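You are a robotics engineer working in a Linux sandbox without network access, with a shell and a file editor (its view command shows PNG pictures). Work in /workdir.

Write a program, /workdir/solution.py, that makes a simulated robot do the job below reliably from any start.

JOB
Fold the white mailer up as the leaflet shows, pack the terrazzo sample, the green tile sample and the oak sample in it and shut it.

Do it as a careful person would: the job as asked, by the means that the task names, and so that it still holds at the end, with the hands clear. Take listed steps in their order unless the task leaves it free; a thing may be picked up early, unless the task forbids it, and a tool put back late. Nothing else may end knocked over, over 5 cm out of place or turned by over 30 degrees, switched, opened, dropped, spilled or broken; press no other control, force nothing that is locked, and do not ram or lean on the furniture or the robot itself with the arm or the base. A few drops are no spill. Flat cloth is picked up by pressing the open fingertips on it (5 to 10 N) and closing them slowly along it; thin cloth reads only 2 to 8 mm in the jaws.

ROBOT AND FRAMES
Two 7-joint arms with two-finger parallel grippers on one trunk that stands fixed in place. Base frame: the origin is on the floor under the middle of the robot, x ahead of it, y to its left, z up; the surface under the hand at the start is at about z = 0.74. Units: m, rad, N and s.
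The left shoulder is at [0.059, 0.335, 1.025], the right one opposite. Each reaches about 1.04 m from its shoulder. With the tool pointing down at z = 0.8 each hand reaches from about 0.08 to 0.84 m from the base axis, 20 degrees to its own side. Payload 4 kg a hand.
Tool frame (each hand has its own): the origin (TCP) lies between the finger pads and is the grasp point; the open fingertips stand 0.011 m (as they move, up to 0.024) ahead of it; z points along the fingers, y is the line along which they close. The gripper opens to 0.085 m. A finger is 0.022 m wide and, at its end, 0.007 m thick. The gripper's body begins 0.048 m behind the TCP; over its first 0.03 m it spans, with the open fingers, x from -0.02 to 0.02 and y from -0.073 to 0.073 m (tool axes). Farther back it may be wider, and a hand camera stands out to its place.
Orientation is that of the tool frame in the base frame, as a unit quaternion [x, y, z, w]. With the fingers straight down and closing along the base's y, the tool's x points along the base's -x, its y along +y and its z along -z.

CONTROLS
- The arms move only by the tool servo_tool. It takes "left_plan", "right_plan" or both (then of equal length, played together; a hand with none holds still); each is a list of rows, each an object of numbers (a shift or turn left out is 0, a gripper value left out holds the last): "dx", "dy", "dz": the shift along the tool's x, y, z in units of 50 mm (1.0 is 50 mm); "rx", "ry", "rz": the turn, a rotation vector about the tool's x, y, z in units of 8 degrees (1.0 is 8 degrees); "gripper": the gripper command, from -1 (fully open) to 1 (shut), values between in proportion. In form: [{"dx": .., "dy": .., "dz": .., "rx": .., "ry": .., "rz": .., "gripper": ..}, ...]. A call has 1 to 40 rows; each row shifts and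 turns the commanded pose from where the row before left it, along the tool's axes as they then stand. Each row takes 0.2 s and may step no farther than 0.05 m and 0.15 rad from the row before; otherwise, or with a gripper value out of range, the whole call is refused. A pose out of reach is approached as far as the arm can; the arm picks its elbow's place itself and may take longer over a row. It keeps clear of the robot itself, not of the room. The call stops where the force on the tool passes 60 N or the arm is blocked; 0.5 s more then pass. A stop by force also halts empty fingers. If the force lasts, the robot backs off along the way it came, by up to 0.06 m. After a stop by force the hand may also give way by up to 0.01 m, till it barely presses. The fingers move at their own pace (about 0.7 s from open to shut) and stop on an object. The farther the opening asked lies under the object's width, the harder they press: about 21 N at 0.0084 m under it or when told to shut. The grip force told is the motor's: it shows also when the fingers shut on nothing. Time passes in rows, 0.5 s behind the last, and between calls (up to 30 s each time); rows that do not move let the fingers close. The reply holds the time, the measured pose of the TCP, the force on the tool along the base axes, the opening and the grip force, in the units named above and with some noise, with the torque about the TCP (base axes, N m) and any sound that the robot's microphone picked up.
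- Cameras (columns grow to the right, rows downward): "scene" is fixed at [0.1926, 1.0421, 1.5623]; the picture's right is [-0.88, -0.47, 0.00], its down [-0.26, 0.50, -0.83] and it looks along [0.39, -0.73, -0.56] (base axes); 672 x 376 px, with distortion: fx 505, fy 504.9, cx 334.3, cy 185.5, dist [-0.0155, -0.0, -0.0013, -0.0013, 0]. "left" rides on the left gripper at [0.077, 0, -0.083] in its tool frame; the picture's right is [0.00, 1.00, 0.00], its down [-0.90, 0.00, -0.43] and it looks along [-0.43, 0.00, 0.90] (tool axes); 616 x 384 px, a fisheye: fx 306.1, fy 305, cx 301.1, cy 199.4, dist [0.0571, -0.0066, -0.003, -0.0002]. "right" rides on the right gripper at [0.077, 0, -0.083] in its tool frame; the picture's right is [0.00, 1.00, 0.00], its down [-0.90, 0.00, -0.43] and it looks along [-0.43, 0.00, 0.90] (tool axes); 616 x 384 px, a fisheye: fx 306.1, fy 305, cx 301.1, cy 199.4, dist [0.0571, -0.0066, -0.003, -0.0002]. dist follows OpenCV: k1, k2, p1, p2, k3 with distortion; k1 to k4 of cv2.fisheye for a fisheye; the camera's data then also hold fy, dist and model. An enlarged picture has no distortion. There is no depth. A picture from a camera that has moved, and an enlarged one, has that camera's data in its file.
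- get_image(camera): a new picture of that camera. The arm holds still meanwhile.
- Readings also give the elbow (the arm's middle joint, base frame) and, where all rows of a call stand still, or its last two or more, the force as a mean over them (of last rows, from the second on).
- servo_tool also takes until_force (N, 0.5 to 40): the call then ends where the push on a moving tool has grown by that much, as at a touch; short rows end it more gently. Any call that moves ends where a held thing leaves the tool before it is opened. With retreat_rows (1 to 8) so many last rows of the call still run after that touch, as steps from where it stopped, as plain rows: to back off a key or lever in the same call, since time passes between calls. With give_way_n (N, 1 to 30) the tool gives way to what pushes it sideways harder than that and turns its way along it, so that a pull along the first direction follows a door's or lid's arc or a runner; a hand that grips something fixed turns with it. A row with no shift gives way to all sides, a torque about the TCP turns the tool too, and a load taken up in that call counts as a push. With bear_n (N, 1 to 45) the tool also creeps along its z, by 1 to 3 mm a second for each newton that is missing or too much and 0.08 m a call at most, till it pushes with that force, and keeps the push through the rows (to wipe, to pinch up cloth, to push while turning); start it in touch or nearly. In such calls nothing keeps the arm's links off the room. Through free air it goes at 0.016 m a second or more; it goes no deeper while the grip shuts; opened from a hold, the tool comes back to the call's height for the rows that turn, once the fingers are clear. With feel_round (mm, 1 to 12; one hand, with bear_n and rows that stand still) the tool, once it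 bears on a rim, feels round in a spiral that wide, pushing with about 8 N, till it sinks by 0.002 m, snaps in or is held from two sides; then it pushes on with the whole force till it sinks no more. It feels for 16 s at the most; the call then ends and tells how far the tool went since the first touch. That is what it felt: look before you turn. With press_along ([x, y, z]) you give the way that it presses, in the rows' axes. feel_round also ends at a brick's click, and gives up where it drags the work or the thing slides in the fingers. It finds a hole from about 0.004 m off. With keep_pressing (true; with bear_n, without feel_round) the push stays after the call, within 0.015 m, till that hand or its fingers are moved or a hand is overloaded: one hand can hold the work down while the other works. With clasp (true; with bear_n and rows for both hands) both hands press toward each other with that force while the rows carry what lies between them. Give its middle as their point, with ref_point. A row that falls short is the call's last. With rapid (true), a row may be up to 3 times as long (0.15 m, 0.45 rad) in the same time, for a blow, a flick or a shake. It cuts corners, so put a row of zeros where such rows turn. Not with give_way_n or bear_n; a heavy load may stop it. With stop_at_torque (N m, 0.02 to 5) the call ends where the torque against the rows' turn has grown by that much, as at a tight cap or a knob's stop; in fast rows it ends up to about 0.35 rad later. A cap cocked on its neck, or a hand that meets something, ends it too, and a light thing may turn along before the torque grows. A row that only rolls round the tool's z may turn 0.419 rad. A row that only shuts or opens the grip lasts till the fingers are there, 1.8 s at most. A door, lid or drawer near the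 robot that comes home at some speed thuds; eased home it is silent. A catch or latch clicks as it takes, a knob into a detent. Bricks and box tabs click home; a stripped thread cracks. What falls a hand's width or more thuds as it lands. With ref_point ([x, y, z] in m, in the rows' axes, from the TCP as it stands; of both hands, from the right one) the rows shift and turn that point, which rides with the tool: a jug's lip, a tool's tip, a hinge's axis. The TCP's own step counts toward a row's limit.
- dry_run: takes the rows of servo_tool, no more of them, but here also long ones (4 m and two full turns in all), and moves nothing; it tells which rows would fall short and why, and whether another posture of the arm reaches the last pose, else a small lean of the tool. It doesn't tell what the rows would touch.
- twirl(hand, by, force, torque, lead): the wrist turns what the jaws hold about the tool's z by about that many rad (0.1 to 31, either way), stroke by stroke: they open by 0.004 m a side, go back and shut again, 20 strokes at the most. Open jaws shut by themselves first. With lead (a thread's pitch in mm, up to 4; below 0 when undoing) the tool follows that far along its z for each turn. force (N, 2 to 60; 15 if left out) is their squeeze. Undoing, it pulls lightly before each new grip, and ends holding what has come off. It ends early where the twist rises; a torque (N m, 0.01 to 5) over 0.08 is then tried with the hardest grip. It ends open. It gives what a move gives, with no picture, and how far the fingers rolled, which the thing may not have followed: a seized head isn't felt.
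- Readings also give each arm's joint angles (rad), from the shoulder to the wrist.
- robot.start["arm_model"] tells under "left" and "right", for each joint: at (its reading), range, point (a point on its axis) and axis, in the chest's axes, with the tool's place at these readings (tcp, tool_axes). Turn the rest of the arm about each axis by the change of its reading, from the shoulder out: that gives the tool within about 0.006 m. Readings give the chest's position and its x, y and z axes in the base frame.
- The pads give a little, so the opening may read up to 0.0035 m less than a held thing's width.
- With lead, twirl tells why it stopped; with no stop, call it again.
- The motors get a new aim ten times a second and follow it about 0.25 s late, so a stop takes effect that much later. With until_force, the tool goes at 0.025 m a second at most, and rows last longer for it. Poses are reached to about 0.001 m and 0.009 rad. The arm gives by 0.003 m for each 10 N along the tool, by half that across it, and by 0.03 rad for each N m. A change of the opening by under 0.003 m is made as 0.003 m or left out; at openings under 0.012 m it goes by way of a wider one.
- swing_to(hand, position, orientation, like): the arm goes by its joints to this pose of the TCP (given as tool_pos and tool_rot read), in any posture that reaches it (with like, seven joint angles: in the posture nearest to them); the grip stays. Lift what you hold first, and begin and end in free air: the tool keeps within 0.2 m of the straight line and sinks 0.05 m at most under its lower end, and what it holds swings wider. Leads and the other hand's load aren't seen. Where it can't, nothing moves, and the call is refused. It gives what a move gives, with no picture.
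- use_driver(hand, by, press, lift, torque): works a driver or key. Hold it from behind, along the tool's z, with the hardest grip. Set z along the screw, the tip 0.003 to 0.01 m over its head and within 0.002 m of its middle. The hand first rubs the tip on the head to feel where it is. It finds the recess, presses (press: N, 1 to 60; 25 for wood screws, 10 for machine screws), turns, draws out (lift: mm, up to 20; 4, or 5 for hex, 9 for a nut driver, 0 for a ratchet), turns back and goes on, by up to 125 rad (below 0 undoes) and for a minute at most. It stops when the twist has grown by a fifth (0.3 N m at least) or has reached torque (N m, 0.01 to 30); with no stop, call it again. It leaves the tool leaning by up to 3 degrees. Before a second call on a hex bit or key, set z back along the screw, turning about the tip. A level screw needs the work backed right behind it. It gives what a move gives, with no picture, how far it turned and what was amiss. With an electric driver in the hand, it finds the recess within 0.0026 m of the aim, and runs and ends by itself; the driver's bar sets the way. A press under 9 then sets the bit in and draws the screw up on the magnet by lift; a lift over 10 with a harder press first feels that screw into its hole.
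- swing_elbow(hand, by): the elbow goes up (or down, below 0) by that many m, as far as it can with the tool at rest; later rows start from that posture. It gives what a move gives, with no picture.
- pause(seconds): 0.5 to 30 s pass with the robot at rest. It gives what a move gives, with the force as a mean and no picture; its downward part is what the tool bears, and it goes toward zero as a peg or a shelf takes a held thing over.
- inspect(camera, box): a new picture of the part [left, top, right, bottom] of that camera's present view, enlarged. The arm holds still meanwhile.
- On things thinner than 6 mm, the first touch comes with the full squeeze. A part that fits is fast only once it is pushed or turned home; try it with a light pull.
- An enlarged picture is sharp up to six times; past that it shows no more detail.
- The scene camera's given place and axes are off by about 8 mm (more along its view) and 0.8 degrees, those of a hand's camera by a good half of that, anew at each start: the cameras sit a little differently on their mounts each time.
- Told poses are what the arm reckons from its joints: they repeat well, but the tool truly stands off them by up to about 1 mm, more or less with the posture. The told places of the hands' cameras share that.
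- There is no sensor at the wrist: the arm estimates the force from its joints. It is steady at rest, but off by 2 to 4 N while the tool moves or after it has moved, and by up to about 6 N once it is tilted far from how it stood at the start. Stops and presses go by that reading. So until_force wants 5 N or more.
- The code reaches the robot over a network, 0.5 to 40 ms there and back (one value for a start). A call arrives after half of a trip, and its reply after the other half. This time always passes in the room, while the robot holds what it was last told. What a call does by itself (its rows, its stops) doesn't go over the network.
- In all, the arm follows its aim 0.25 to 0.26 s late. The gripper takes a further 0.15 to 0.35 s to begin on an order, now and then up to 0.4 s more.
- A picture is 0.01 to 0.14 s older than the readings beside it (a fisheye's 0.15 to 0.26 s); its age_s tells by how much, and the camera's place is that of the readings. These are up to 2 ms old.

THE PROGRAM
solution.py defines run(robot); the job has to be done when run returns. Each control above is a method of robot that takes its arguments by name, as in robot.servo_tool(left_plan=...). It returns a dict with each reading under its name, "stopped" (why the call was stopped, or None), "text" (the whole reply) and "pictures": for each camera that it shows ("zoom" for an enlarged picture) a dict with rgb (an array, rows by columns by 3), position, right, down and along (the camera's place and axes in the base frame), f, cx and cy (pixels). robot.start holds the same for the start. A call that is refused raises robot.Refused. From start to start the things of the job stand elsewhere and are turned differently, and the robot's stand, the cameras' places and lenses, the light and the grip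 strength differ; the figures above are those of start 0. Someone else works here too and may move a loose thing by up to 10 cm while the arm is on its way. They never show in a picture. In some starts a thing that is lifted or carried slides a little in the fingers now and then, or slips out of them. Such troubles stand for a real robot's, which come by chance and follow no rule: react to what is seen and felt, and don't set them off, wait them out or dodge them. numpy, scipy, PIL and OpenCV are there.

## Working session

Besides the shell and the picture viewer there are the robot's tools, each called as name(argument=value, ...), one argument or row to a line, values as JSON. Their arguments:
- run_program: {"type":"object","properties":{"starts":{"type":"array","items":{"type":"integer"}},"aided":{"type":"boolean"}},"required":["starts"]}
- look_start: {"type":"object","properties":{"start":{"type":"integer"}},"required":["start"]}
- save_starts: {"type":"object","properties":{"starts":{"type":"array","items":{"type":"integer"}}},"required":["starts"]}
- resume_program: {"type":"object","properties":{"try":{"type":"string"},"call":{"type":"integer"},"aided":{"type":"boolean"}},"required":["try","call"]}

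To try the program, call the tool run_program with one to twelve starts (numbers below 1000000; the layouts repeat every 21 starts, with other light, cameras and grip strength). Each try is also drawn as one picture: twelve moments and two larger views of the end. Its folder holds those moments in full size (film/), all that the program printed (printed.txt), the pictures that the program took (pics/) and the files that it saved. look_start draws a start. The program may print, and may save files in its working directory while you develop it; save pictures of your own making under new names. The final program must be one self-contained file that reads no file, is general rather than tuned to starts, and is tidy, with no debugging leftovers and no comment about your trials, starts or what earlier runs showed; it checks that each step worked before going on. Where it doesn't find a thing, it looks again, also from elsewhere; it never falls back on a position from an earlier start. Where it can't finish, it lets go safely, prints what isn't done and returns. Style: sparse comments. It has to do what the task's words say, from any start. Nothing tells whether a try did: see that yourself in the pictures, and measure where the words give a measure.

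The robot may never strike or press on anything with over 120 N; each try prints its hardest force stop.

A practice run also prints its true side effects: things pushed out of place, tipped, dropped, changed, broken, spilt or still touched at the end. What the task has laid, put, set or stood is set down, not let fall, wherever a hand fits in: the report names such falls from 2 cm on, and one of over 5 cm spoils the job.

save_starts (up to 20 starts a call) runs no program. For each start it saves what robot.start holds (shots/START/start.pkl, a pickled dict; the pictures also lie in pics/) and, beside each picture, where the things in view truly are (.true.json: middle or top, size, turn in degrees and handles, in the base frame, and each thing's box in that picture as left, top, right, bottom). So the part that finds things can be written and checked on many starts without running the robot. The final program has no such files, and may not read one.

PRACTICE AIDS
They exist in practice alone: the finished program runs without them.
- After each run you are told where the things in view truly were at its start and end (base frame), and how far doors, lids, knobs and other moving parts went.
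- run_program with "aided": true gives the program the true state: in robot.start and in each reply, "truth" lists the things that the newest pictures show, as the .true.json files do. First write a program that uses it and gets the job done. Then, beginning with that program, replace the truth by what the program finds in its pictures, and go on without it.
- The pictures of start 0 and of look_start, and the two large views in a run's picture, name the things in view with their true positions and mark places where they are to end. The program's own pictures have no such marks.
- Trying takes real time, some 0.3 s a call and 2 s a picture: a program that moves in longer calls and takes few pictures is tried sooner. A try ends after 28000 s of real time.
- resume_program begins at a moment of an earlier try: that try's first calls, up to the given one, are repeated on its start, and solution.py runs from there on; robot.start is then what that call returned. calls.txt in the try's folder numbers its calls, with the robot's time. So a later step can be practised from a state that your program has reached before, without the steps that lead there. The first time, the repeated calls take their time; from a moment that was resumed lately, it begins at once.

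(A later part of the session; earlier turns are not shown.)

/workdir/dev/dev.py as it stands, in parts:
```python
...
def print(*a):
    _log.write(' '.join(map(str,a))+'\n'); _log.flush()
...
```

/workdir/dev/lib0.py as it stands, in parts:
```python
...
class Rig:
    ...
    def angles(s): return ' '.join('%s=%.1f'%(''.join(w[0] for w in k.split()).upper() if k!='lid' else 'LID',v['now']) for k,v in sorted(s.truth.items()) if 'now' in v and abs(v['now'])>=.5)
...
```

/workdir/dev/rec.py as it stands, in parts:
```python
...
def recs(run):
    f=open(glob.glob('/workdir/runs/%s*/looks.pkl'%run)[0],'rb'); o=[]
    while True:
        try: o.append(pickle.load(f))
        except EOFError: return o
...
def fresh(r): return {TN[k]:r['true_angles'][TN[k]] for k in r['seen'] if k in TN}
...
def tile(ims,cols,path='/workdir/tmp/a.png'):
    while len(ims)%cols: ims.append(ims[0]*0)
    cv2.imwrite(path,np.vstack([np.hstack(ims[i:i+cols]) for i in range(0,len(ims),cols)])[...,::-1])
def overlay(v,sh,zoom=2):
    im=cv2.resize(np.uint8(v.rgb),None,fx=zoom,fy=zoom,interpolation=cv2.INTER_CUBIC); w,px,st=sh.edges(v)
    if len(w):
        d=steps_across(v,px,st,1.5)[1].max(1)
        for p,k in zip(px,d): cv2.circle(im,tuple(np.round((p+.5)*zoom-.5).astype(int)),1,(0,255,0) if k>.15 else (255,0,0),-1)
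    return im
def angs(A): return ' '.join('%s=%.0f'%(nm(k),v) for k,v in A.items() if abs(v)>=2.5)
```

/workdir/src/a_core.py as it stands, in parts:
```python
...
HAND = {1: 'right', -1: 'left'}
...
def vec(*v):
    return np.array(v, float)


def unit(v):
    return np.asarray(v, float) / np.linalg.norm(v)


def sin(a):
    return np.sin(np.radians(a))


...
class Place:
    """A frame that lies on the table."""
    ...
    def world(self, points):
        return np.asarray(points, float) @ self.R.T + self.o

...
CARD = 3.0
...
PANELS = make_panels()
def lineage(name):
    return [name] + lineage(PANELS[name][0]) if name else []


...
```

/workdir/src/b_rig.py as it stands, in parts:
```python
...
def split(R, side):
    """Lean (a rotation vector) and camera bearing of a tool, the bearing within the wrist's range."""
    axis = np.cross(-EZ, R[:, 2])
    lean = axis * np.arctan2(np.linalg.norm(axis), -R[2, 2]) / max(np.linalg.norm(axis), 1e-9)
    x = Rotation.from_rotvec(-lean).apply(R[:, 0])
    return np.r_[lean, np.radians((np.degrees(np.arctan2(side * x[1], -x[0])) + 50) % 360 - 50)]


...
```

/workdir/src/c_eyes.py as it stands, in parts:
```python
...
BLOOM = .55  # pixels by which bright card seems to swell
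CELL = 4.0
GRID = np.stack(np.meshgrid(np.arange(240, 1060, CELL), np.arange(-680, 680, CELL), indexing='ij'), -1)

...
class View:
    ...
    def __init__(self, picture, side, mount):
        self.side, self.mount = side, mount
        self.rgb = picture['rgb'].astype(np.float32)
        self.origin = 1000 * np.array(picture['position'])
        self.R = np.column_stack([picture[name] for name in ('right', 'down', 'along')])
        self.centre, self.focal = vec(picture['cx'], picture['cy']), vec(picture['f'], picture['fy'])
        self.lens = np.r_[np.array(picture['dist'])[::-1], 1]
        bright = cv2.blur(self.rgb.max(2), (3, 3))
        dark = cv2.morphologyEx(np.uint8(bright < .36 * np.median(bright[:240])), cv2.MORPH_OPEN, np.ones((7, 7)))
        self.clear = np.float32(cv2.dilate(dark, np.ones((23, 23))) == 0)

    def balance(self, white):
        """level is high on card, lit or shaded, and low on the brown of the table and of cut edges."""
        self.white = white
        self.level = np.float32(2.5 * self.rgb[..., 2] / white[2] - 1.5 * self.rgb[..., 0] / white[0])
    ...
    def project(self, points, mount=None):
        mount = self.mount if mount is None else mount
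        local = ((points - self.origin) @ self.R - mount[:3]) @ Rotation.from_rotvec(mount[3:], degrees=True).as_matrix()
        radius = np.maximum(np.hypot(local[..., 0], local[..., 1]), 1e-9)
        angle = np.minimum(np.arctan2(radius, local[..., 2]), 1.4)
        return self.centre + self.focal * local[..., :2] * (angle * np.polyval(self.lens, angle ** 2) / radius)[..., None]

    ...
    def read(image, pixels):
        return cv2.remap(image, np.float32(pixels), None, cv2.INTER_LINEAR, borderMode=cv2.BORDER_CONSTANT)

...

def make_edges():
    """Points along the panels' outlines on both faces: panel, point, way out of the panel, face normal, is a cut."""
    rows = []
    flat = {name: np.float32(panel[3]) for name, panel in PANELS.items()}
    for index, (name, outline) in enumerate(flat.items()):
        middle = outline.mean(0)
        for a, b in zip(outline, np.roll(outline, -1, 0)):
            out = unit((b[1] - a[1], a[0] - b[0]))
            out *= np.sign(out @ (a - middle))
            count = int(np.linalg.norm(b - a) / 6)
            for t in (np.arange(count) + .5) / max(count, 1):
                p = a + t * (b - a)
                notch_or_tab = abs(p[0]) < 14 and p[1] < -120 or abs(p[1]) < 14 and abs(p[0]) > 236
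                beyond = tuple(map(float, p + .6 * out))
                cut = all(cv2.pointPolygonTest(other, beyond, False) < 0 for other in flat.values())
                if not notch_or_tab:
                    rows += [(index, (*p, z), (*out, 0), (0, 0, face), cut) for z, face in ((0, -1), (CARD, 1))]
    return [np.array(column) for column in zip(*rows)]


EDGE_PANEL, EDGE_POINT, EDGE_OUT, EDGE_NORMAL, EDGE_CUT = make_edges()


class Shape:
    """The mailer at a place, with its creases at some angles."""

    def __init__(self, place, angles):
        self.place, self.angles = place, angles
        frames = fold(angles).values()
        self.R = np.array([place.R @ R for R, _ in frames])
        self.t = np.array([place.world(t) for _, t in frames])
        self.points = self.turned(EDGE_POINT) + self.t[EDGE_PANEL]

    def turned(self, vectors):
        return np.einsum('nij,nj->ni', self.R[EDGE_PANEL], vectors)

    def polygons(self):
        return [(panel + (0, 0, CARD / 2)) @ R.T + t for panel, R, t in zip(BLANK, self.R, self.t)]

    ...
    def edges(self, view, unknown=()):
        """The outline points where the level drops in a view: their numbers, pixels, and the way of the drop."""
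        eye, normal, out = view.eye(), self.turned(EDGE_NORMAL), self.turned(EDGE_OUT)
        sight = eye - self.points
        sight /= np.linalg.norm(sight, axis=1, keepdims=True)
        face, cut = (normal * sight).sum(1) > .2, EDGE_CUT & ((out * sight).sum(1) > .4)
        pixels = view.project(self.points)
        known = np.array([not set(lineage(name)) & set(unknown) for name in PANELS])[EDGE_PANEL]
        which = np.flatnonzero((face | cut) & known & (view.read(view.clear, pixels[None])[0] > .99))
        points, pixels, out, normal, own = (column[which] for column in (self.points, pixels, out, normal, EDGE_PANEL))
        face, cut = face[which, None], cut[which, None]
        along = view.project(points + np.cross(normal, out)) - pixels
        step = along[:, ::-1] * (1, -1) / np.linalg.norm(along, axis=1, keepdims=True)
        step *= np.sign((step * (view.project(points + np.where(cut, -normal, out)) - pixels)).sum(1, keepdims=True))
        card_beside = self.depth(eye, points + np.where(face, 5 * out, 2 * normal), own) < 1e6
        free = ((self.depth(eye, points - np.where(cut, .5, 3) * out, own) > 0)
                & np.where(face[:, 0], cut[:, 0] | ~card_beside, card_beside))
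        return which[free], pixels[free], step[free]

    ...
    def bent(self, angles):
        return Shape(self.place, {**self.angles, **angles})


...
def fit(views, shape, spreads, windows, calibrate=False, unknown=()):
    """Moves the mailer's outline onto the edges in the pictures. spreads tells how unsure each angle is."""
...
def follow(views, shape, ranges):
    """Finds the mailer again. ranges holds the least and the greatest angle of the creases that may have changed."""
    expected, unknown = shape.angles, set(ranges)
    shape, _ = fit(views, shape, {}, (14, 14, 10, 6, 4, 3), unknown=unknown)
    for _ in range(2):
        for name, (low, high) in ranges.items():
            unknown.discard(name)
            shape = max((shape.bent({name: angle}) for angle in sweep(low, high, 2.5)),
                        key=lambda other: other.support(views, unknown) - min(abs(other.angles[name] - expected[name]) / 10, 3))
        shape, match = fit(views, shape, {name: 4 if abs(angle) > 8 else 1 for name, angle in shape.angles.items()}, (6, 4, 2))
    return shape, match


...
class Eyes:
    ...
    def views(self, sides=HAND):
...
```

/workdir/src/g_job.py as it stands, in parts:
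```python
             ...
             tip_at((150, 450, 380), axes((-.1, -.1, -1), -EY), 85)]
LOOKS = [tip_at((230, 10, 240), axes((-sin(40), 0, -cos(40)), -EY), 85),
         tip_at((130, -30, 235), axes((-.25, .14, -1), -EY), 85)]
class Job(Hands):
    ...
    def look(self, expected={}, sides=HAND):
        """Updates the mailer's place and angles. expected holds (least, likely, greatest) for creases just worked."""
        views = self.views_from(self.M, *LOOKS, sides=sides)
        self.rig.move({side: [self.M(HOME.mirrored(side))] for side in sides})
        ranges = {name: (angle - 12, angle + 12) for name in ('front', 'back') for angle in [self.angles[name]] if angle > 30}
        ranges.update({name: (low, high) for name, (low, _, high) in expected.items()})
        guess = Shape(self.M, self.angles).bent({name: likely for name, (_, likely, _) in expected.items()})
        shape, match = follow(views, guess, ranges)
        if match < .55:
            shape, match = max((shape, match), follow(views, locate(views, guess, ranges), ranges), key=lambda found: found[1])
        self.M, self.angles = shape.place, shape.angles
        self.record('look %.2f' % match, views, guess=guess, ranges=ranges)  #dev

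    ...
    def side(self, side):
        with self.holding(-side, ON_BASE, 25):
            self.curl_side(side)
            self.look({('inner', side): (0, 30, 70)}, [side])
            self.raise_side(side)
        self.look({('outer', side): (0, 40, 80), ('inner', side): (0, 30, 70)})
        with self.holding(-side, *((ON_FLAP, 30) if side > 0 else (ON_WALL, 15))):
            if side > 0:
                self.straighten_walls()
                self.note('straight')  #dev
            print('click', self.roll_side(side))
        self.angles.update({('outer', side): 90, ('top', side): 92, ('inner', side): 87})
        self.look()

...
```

View /workdir/tmp/a.png

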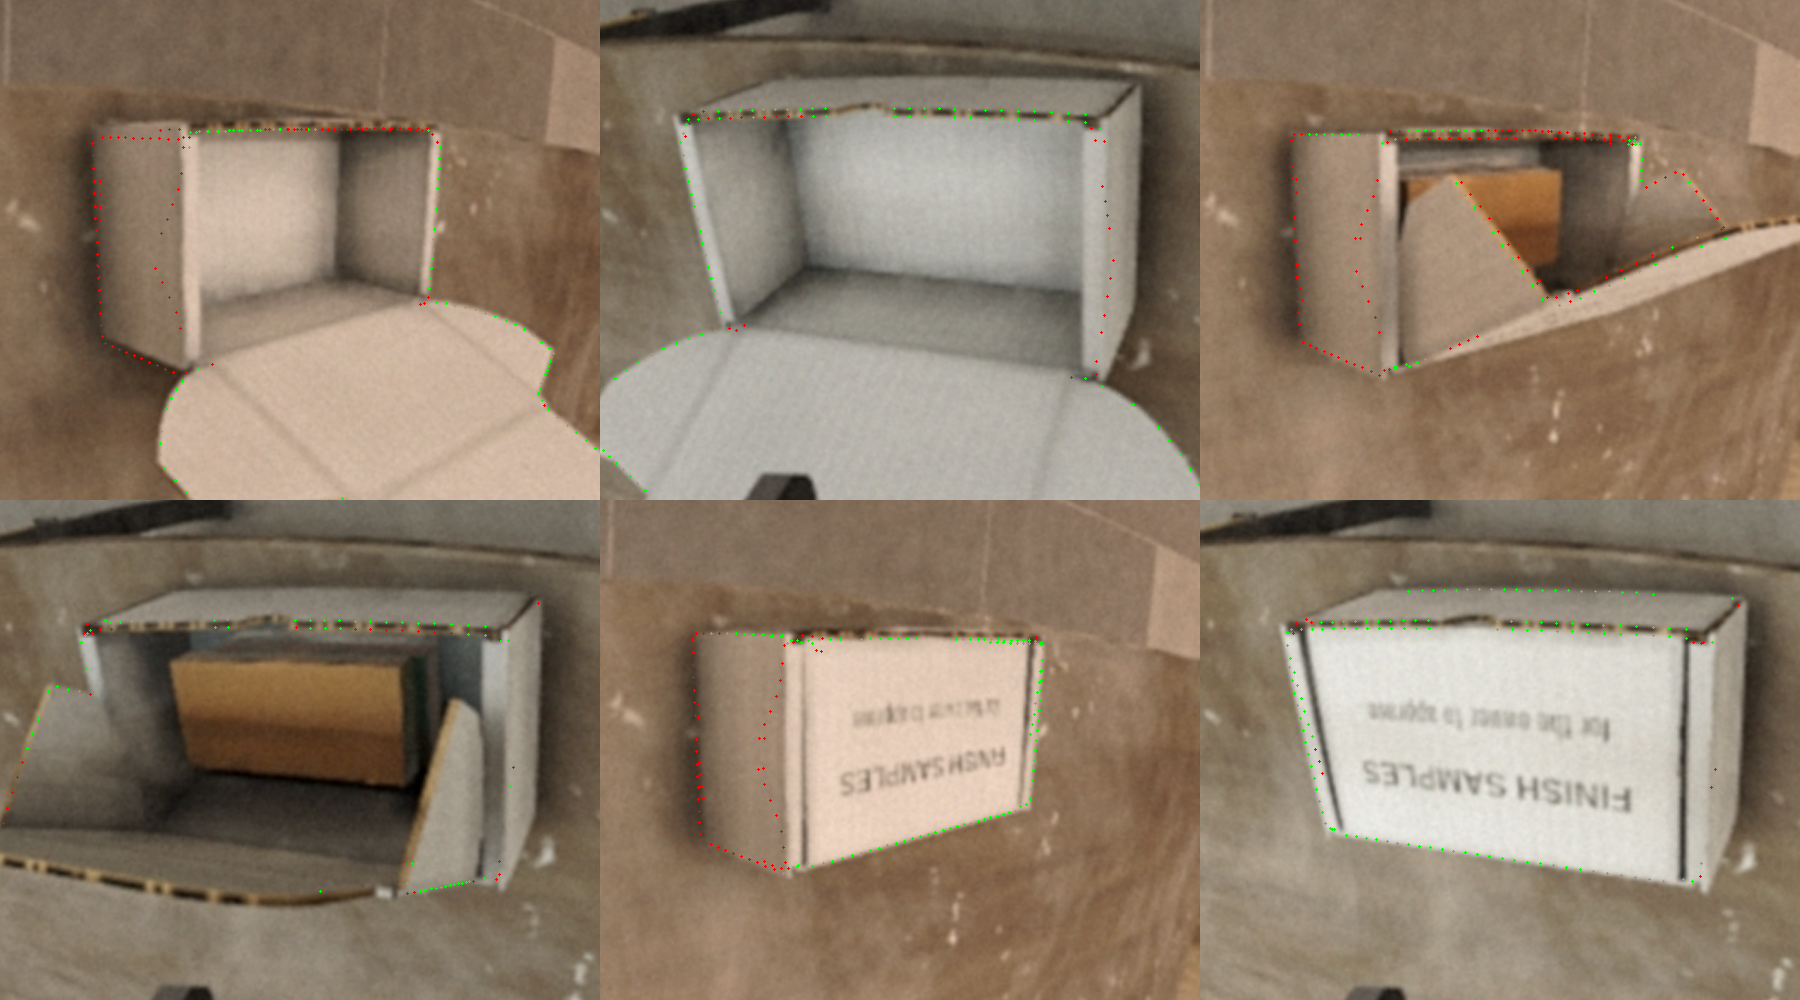

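```bash
cd /workdir && python3 - <<'P'
s=open('src/c_eyes.py').read()
s=s.replace('''        bright = cv2.blur(self.rgb.max(2), (3, 3))
        dark = cv2.morphologyEx(np.uint8(bright < .36 * np.median(bright[:240])), cv2.MORPH_OPEN, np.ones((7, 7)))
        self.clear = np.float32(cv2.dilate(dark, np.ones((23, 23))) == 0)
''','''        bright = cv2.blur(self.rgb.max(2), (3, 3))
        bright /= np.median(bright[:240])
        dim = cv2.connectedComponents(cv2.morphologyEx(np.uint8(bright < .36), cv2.MORPH_OPEN, np.ones((7, 7))))[1]
        black = cv2.morphologyEx(np.uint8(bright < .17), cv2.MORPH_OPEN, np.ones((7, 7)))
        grippers = black | (np.isin(dim, dim[-1]) & (dim > 0))
        self.clear = np.float32(cv2.dilate(grippers, np.ones((23, 23))) == 0)
''')
a=s.index('def make_edges'); b=s.index('class Shape')
s=s[:a]+'''def make_edges():
    """Points along the outlines of both faces: panel, point, way out of it, normal, crease (the base for a cut)."""
    rows = []
    flat = [np.float32(panel[3]) for panel in PANELS.values()]
    for index, outline in enumerate(flat):
        for a, b in zip(outline, np.roll(outline, -1, 0)):
            out = unit((b[1] - a[1], a[0] - b[0]))
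            out *= np.sign(out @ (a - outline.mean(0)))
            count = int(np.linalg.norm(b - a) / 6)
            for t in (np.arange(count) + .5) / max(count, 1):
                p = a + t * (b - a)
                notch_or_tab = abs(p[0]) < 14 and p[1] < -120 or abs(p[1]) < 14 and abs(p[0]) > 236
                beyond = tuple(map(float, p + .6 * out))
                crease = max([max(index, other) for other, shape in enumerate(flat)
                              if cv2.pointPolygonTest(shape, beyond, False) >= 0], default=0)
                if not notch_or_tab:
                    rows += [(index, (*p, z), (*out, 0), (0, 0, face), crease) for z, face in ((0, -1), (CARD, 1))]
    return [np.array(column) for column in zip(*rows)]


EDGE_PANEL, EDGE_POINT, EDGE_OUT, EDGE_NORMAL, EDGE_CREASE = make_edges()


'''+s[b:]
s=s.replace('''        self.points = self.turned(EDGE_POINT) + self.t[EDGE_PANEL]
''','''        self.ridge = np.clip(-EDGE_NORMAL[:, 2] * vec(*[angles.get(name, 0) for name in PANELS])[EDGE_CREASE], 0, 90)
        self.points = self.turned(EDGE_POINT + RIDGE * sin(self.ridge)[:, None] * EDGE_OUT) + self.t[EDGE_PANEL]
''')
s=s.replace("CELL = 4.0\n","RIDGE = 1.2\nCELL = 4.0\n")
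s=s.replace('''        face, cut = (normal * sight).sum(1) > .2, EDGE_CUT & ((out * sight).sum(1) > .4)
''','''        face, cut = (normal * sight).sum(1) > .2, (EDGE_CREASE == 0) & ((out * sight).sum(1) > .4)
        lit = (self.ridge > 50) & (normal[:, 2] > .8)
''')
s=s.replace("np.where(face[:, 0], cut[:, 0] | ~card_beside, card_beside))","np.where(face[:, 0], cut[:, 0] | lit[which] | ~card_beside, card_beside))")
s=s.replace('''        known = np.array([not set(lineage(name)) & set(unknown) for name in PANELS])[EDGE_PANEL]
''','''        known = np.array([not set(lineage(name)) & {*unknown, *self.hidden()} for name in PANELS])[EDGE_PANEL]
''')
s=s.replace('''    def polygons(self):''','''    def latched(self, side):
        return self.angles.get(('top', side), 0) > 80

    def hidden(self):
        inside = ['tuck', ('wing', 1), ('wing', -1)] * (self.angles.get('lid', 0) > 80)
        return inside + [(ear, side) for side in HAND if self.latched(side) for ear in ('front ear', 'back ear')]

    def polygons(self):''')
s=s.replace('''        shape, match = fit(views, shape, {name: 4 if abs(angle) > 8 else 1 for name, angle in shape.angles.items()}, (6, 4, 2))
''','''        spreads = {name: 4 if abs(angle) > 8 else 1 for name, angle in shape.angles.items()}
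        for side in filter(shape.latched, HAND):
            spreads = {name: spread for name, spread in spreads.items() if name[1] != side or name[0] == 'wing'}
            spreads.update(front=1, back=1)
        shape, match = fit(views, shape, spreads, (6, 4, 2))
''')
open('src/c_eyes.py','w').write(s)
s=open('src/g_job.py').read()
s=s.replace('''        self.angles.update({('outer', side): 90, ('top', side): 92, ('inner', side): 87})
''','''        self.angles.update({(part, side): angle for part, angle in LATCHED.items()}, front=89, back=89)
''')
s=s.replace('''for angle in [self.angles[name]] if angle > 30}''','''for angle in [self.angles[name]]
                  if angle > 30 and self.angles['top', 1] < 80}''')
s=s.replace('''LOOKS = [''','''LATCHED = {'outer': 90, 'top': 92, 'inner': 88, 'front ear': 90, 'back ear': 90}
LOOKS = [''')
open('src/g_job.py','w').write(s)
P
cd dev && cat > t18.py <<'P'
# re-run the recorded looks offline
from rec import *
import chk
if len(sys.argv)>2: exec(sys.argv[2],chk.__dict__)
ims=[]
for r in recs(sys.argv[1]):
    if not r.get('guess'): continue
    V=views(r); g=Shape(Place(*r['guess'][0],740),dict(r['guess'][1])); rg=dict(r['ranges'])
    for s in HAND:
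        if g.latched(s):
            g=g.bent({**{(p,s):a for p,a in LATCHED.items()},'front':89,'back':89}); rg.pop('front',0); rg.pop('back',0)
    t=time.time(); sh,m=follow(V,g,rg); t=time.time()-t; P=sh.place; F=fresh(r)
    bad=max(fit(V,Shape(Place(P.x+dx,P.y+dy,P.yaw+da,740),sh.angles),{},(3,2))[1] for dx,dy,da in ((14,0,0),(0,14,0),(-14,0,0),(0,-14,0),(0,0,8)))
    print(r['call'],'%.1fs m%.2f/%.2f'%(t,m,bad),np.array([P.x,P.y,P.yaw])-r['true'],'f%.0f b%.0f'%(sh.angles['front'],sh.angles['back']),angs({k:sh.angles[k] for k in rg if k not in('front','back')}),'| err',angs({k:sh.angles[k]-F[k] for k in F}))
P
python3 t18.py 045
```

```text
Traceback (most recent call last):
  File "/workdir/dev/t18.py", line 12, in <module>
    t=time.time(); sh,m=follow(V,g,rg); t=time.time()-t; P=sh.place; F=fresh(r)
                        ~~~~~~^^^^^^^^
  File "<string>", line 570, in follow
  File "<string>", line 511, in fit
  File "<string>", line 462, in edges
  File "<string>", line 435, in hidden
TypeError: can't multiply sequence by non-int of type 'numpy.bool'
```

```bash
cd /workdir && sed -i "s/inside = \['tuck', ('wing', 1), ('wing', -1)\] \* (self.angles.get('lid', 0) > 80)/inside = ['tuck', ('wing', 1), ('wing', -1)] if self.angles.get('lid', 0) > 80 else []/" src/c_eyes.py && cd dev && python3 t18.py 045
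```

```text
143 1.1s m0.83/0.62 [ 0.6 -1.4  0.3] f82 b82  | err 
169 6.2s m0.81/0.59 [ 0.6 -1.1  0.4] f83 b78 feR=85 beR=85 | err 
195 6.3s m0.75/0.50 [ 0.3 -1.1  0.3] f82 b77 feL=87 beL=87 | err 
213 1.2s m0.61/0.35 [ 0.5 -1.   0.3] f83 b77 iR=28 | err 
235 3.8s m0.74/0.40 [ 0.8 -1.2  0.1] f82 b77 oR=42 iR=30 | err iR=6 tR=-5
272 0.3s m0.60/0.32 [ 0.8 -1.9  0.5] f89 b88  | err 
290 0.8s m0.52/0.26 [ 0.8 -1.8  0.4] f89 b88 iL=37 | err 
312 2.7s m0.53/0.26 [ 0.5 -1.9  0.5] f89 b88 oL=42 iL=38 | err tL=-3
339 0.3s m0.48/0.21 [ 0.3 -1.3  0.2] f90 b89  | err 
360 1.2s m0.57/0.19 [ 0.4 -1.4  0.3] f90 b89 lid=-21 | err 
384 0.3s m0.56/0.18 [ 0.7 -1.3  0.3] f89 b89  | err 
408 0.3s m0.56/0.21 [ 0.4 -1.4  0.4] f90 b89  | err 
432 0.3s m0.56/0.22 [ 0.7 -1.3  0.4] f89 b89  | err 
455 4.5s m0.30/0.15 [ 0.3 -2.2  0.4] f90 b90 lid=30 wR=88 wL=86 | err 
472 1.5s m0.46/0.29 [ 0.6 -2.5  0.1] f90 b90 lid=29 tuck=49 | err 
496 2.9s m0.55/0.47 [ 0.5 -1.4  0.2] f90 b91 lid=91 tuck=64 | err tuck=-25
```

```bash
cd /workdir/dev && cat > t17.py <<'P'
from rec import *
R=recs(sys.argv[1]); ims=[]
for spec in sys.argv[2:]:
    c,ks=spec.split(':'); r=[r for r in R if r['call']==int(c)][0]; V=views(r)
    sh=Shape(Place(*r['est'],740),r['angles'])
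    for s in HAND:
        if sh.latched(s): sh=sh.bent({(p,s):a for p,a in LATCHED.items()})
    sh,m=follow(V,sh,{})
    for k in ks:
        v=V[int(k)]; p=v.project(sh.place.world((0,10,80))); x,y=np.clip((p*2-(350,200)).astype(int),0,(616*2-701,384*2-451)).astype(int)
        ims.append(overlay(v,sh,2)[y:y+450,x:x+700])
tile(ims,2)
P
python3 t17.py 045 455:0123
```

```text
(no output)
```

View /workdir/tmp/a.png

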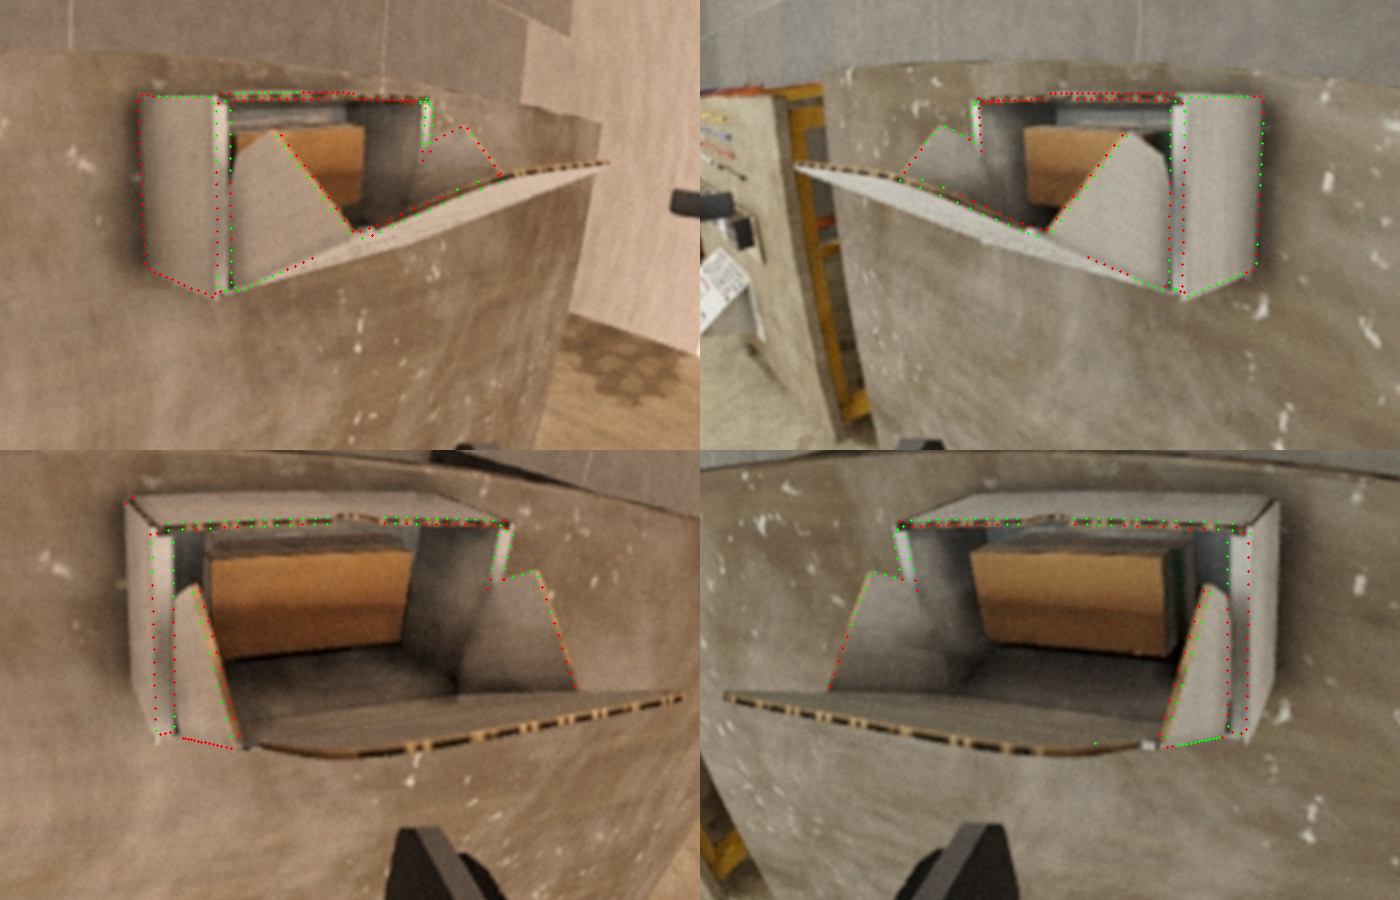

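```bash
cd /workdir/dev && cat > t19.py <<'P'
from rec import *
R=recs('045'); ims=[np.uint8(views(r)[0].rgb) for r in R if r['tag']=='held']
r=[r for r in R if r['call']==384][0]; ims.append(np.uint8(views(r)[2].rgb))
tile(ims,2)
P
python3 t19.py
```

```text
(no output)
```

View /workdir/tmp/a.png

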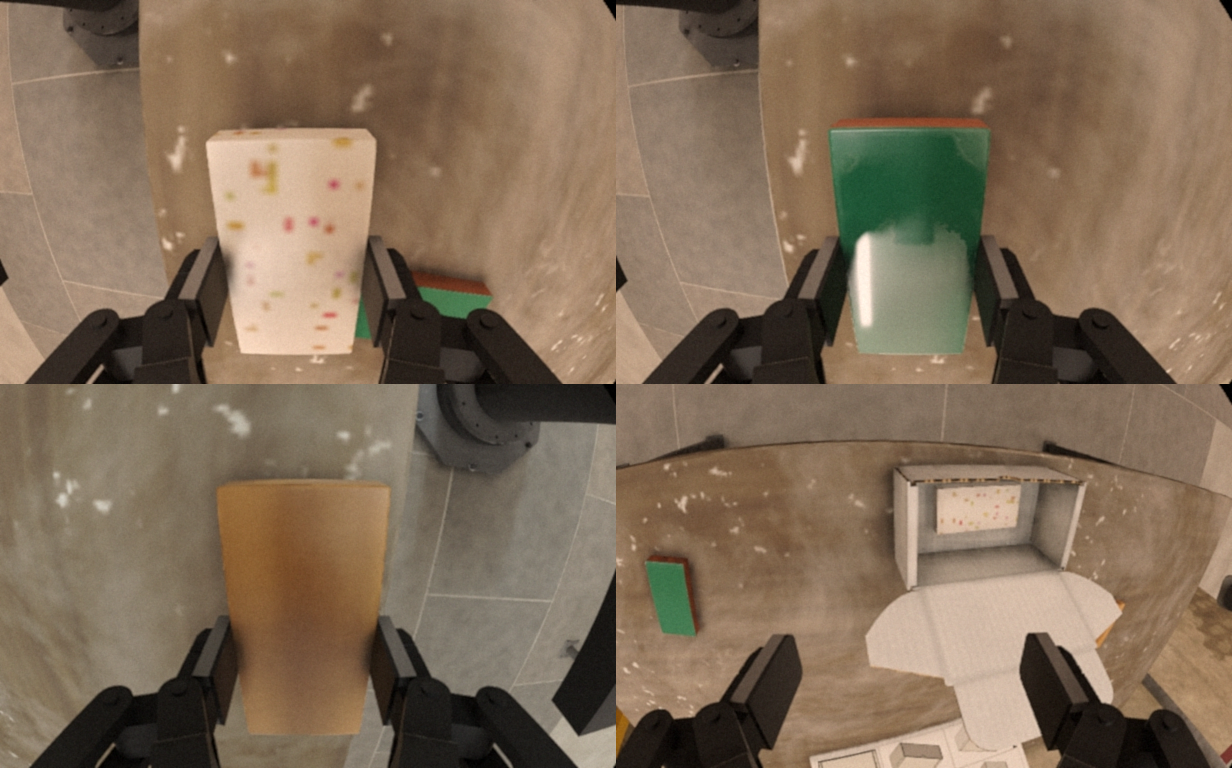

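```bash
cd /workdir && ls && ls src dev && wc -l src/* && cat dev/b
```

```text
__pycache__
dev
pics
runs
shots
solution.py
src
start0
tmp
dev:
b
chk.py
common.py
dev.py
e1.py
e2.py
e3.py
e4.py
e5.py
e6.py
l
lib0.py
mk.sh
mock.py
mont.py
p
rec.py
t1.py
t10.py
t11.py
t12.py
t13.py
t14.py
t15.py
t16.py
t17.py
t18.py
t19.py
t2.py
t3.py
t4.py
t5.py
t6.py
t7.py
t8.py
t9.py
tools.py
v1.py
v2.py
v3.py
v4.py
x0.py
x1.py
x10.py
x2.py
x3.py
x4.py
x5.py
x6.py
x7.py
x8.py
x9.py

src:
a_core.py
b_rig.py
c_eyes.py
d_plan.py
e_moves.py
f_steps.py
g_job.py
  182 src/a_core.py
  110 src/b_rig.py
  342 src/c_eyes.py
   99 src/d_plan.py
   29 src/e_moves.py
  251 src/f_steps.py
  224 src/g_job.py
 1237 total
#!/bin/bash
# b [exp.py] [CALL0] : build solution.py (with dev harness + experiment if given)
cd /workdir
python3 - "$@" <<'P'
import sys,glob
s='\n'.join(open(f).read() for f in sorted(glob.glob('src/*.py')))
if len(sys.argv)>1:
    s+='\nCALL0=%s\n'%(sys.argv[2] if len(sys.argv)>2 else 0)+open('dev/dev.py').read()+open('dev/common.py').read()+open('dev/'+sys.argv[1]).read()
    if len(sys.argv)>3:
        import pickle,numpy as np
        f=open(glob.glob('runs/%s*/looks.pkl'%sys.argv[3])[0],'rb'); R=[]
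        try:
            while True: R.append(pickle.load(f))
        except EOFError: pass
        r=[r for r in R if r['call']<=int(sys.argv[2])][-1]
        def plain(x): return {k:plain(v) for k,v in x.items()} if isinstance(x,dict) else None if x is None else np.round(np.float64(x),3).tolist()
        s+='\nSTATE=%r\n'%{k:plain(r[k]) for k in ('est','angles','edge','mounts','white','places')}
else: s=''.join(l for l in s.splitlines(True) if not l.rstrip().endswith('#dev'))
open('solution.py','w').write(s); compile(s,'solution.py','exec')
P
```

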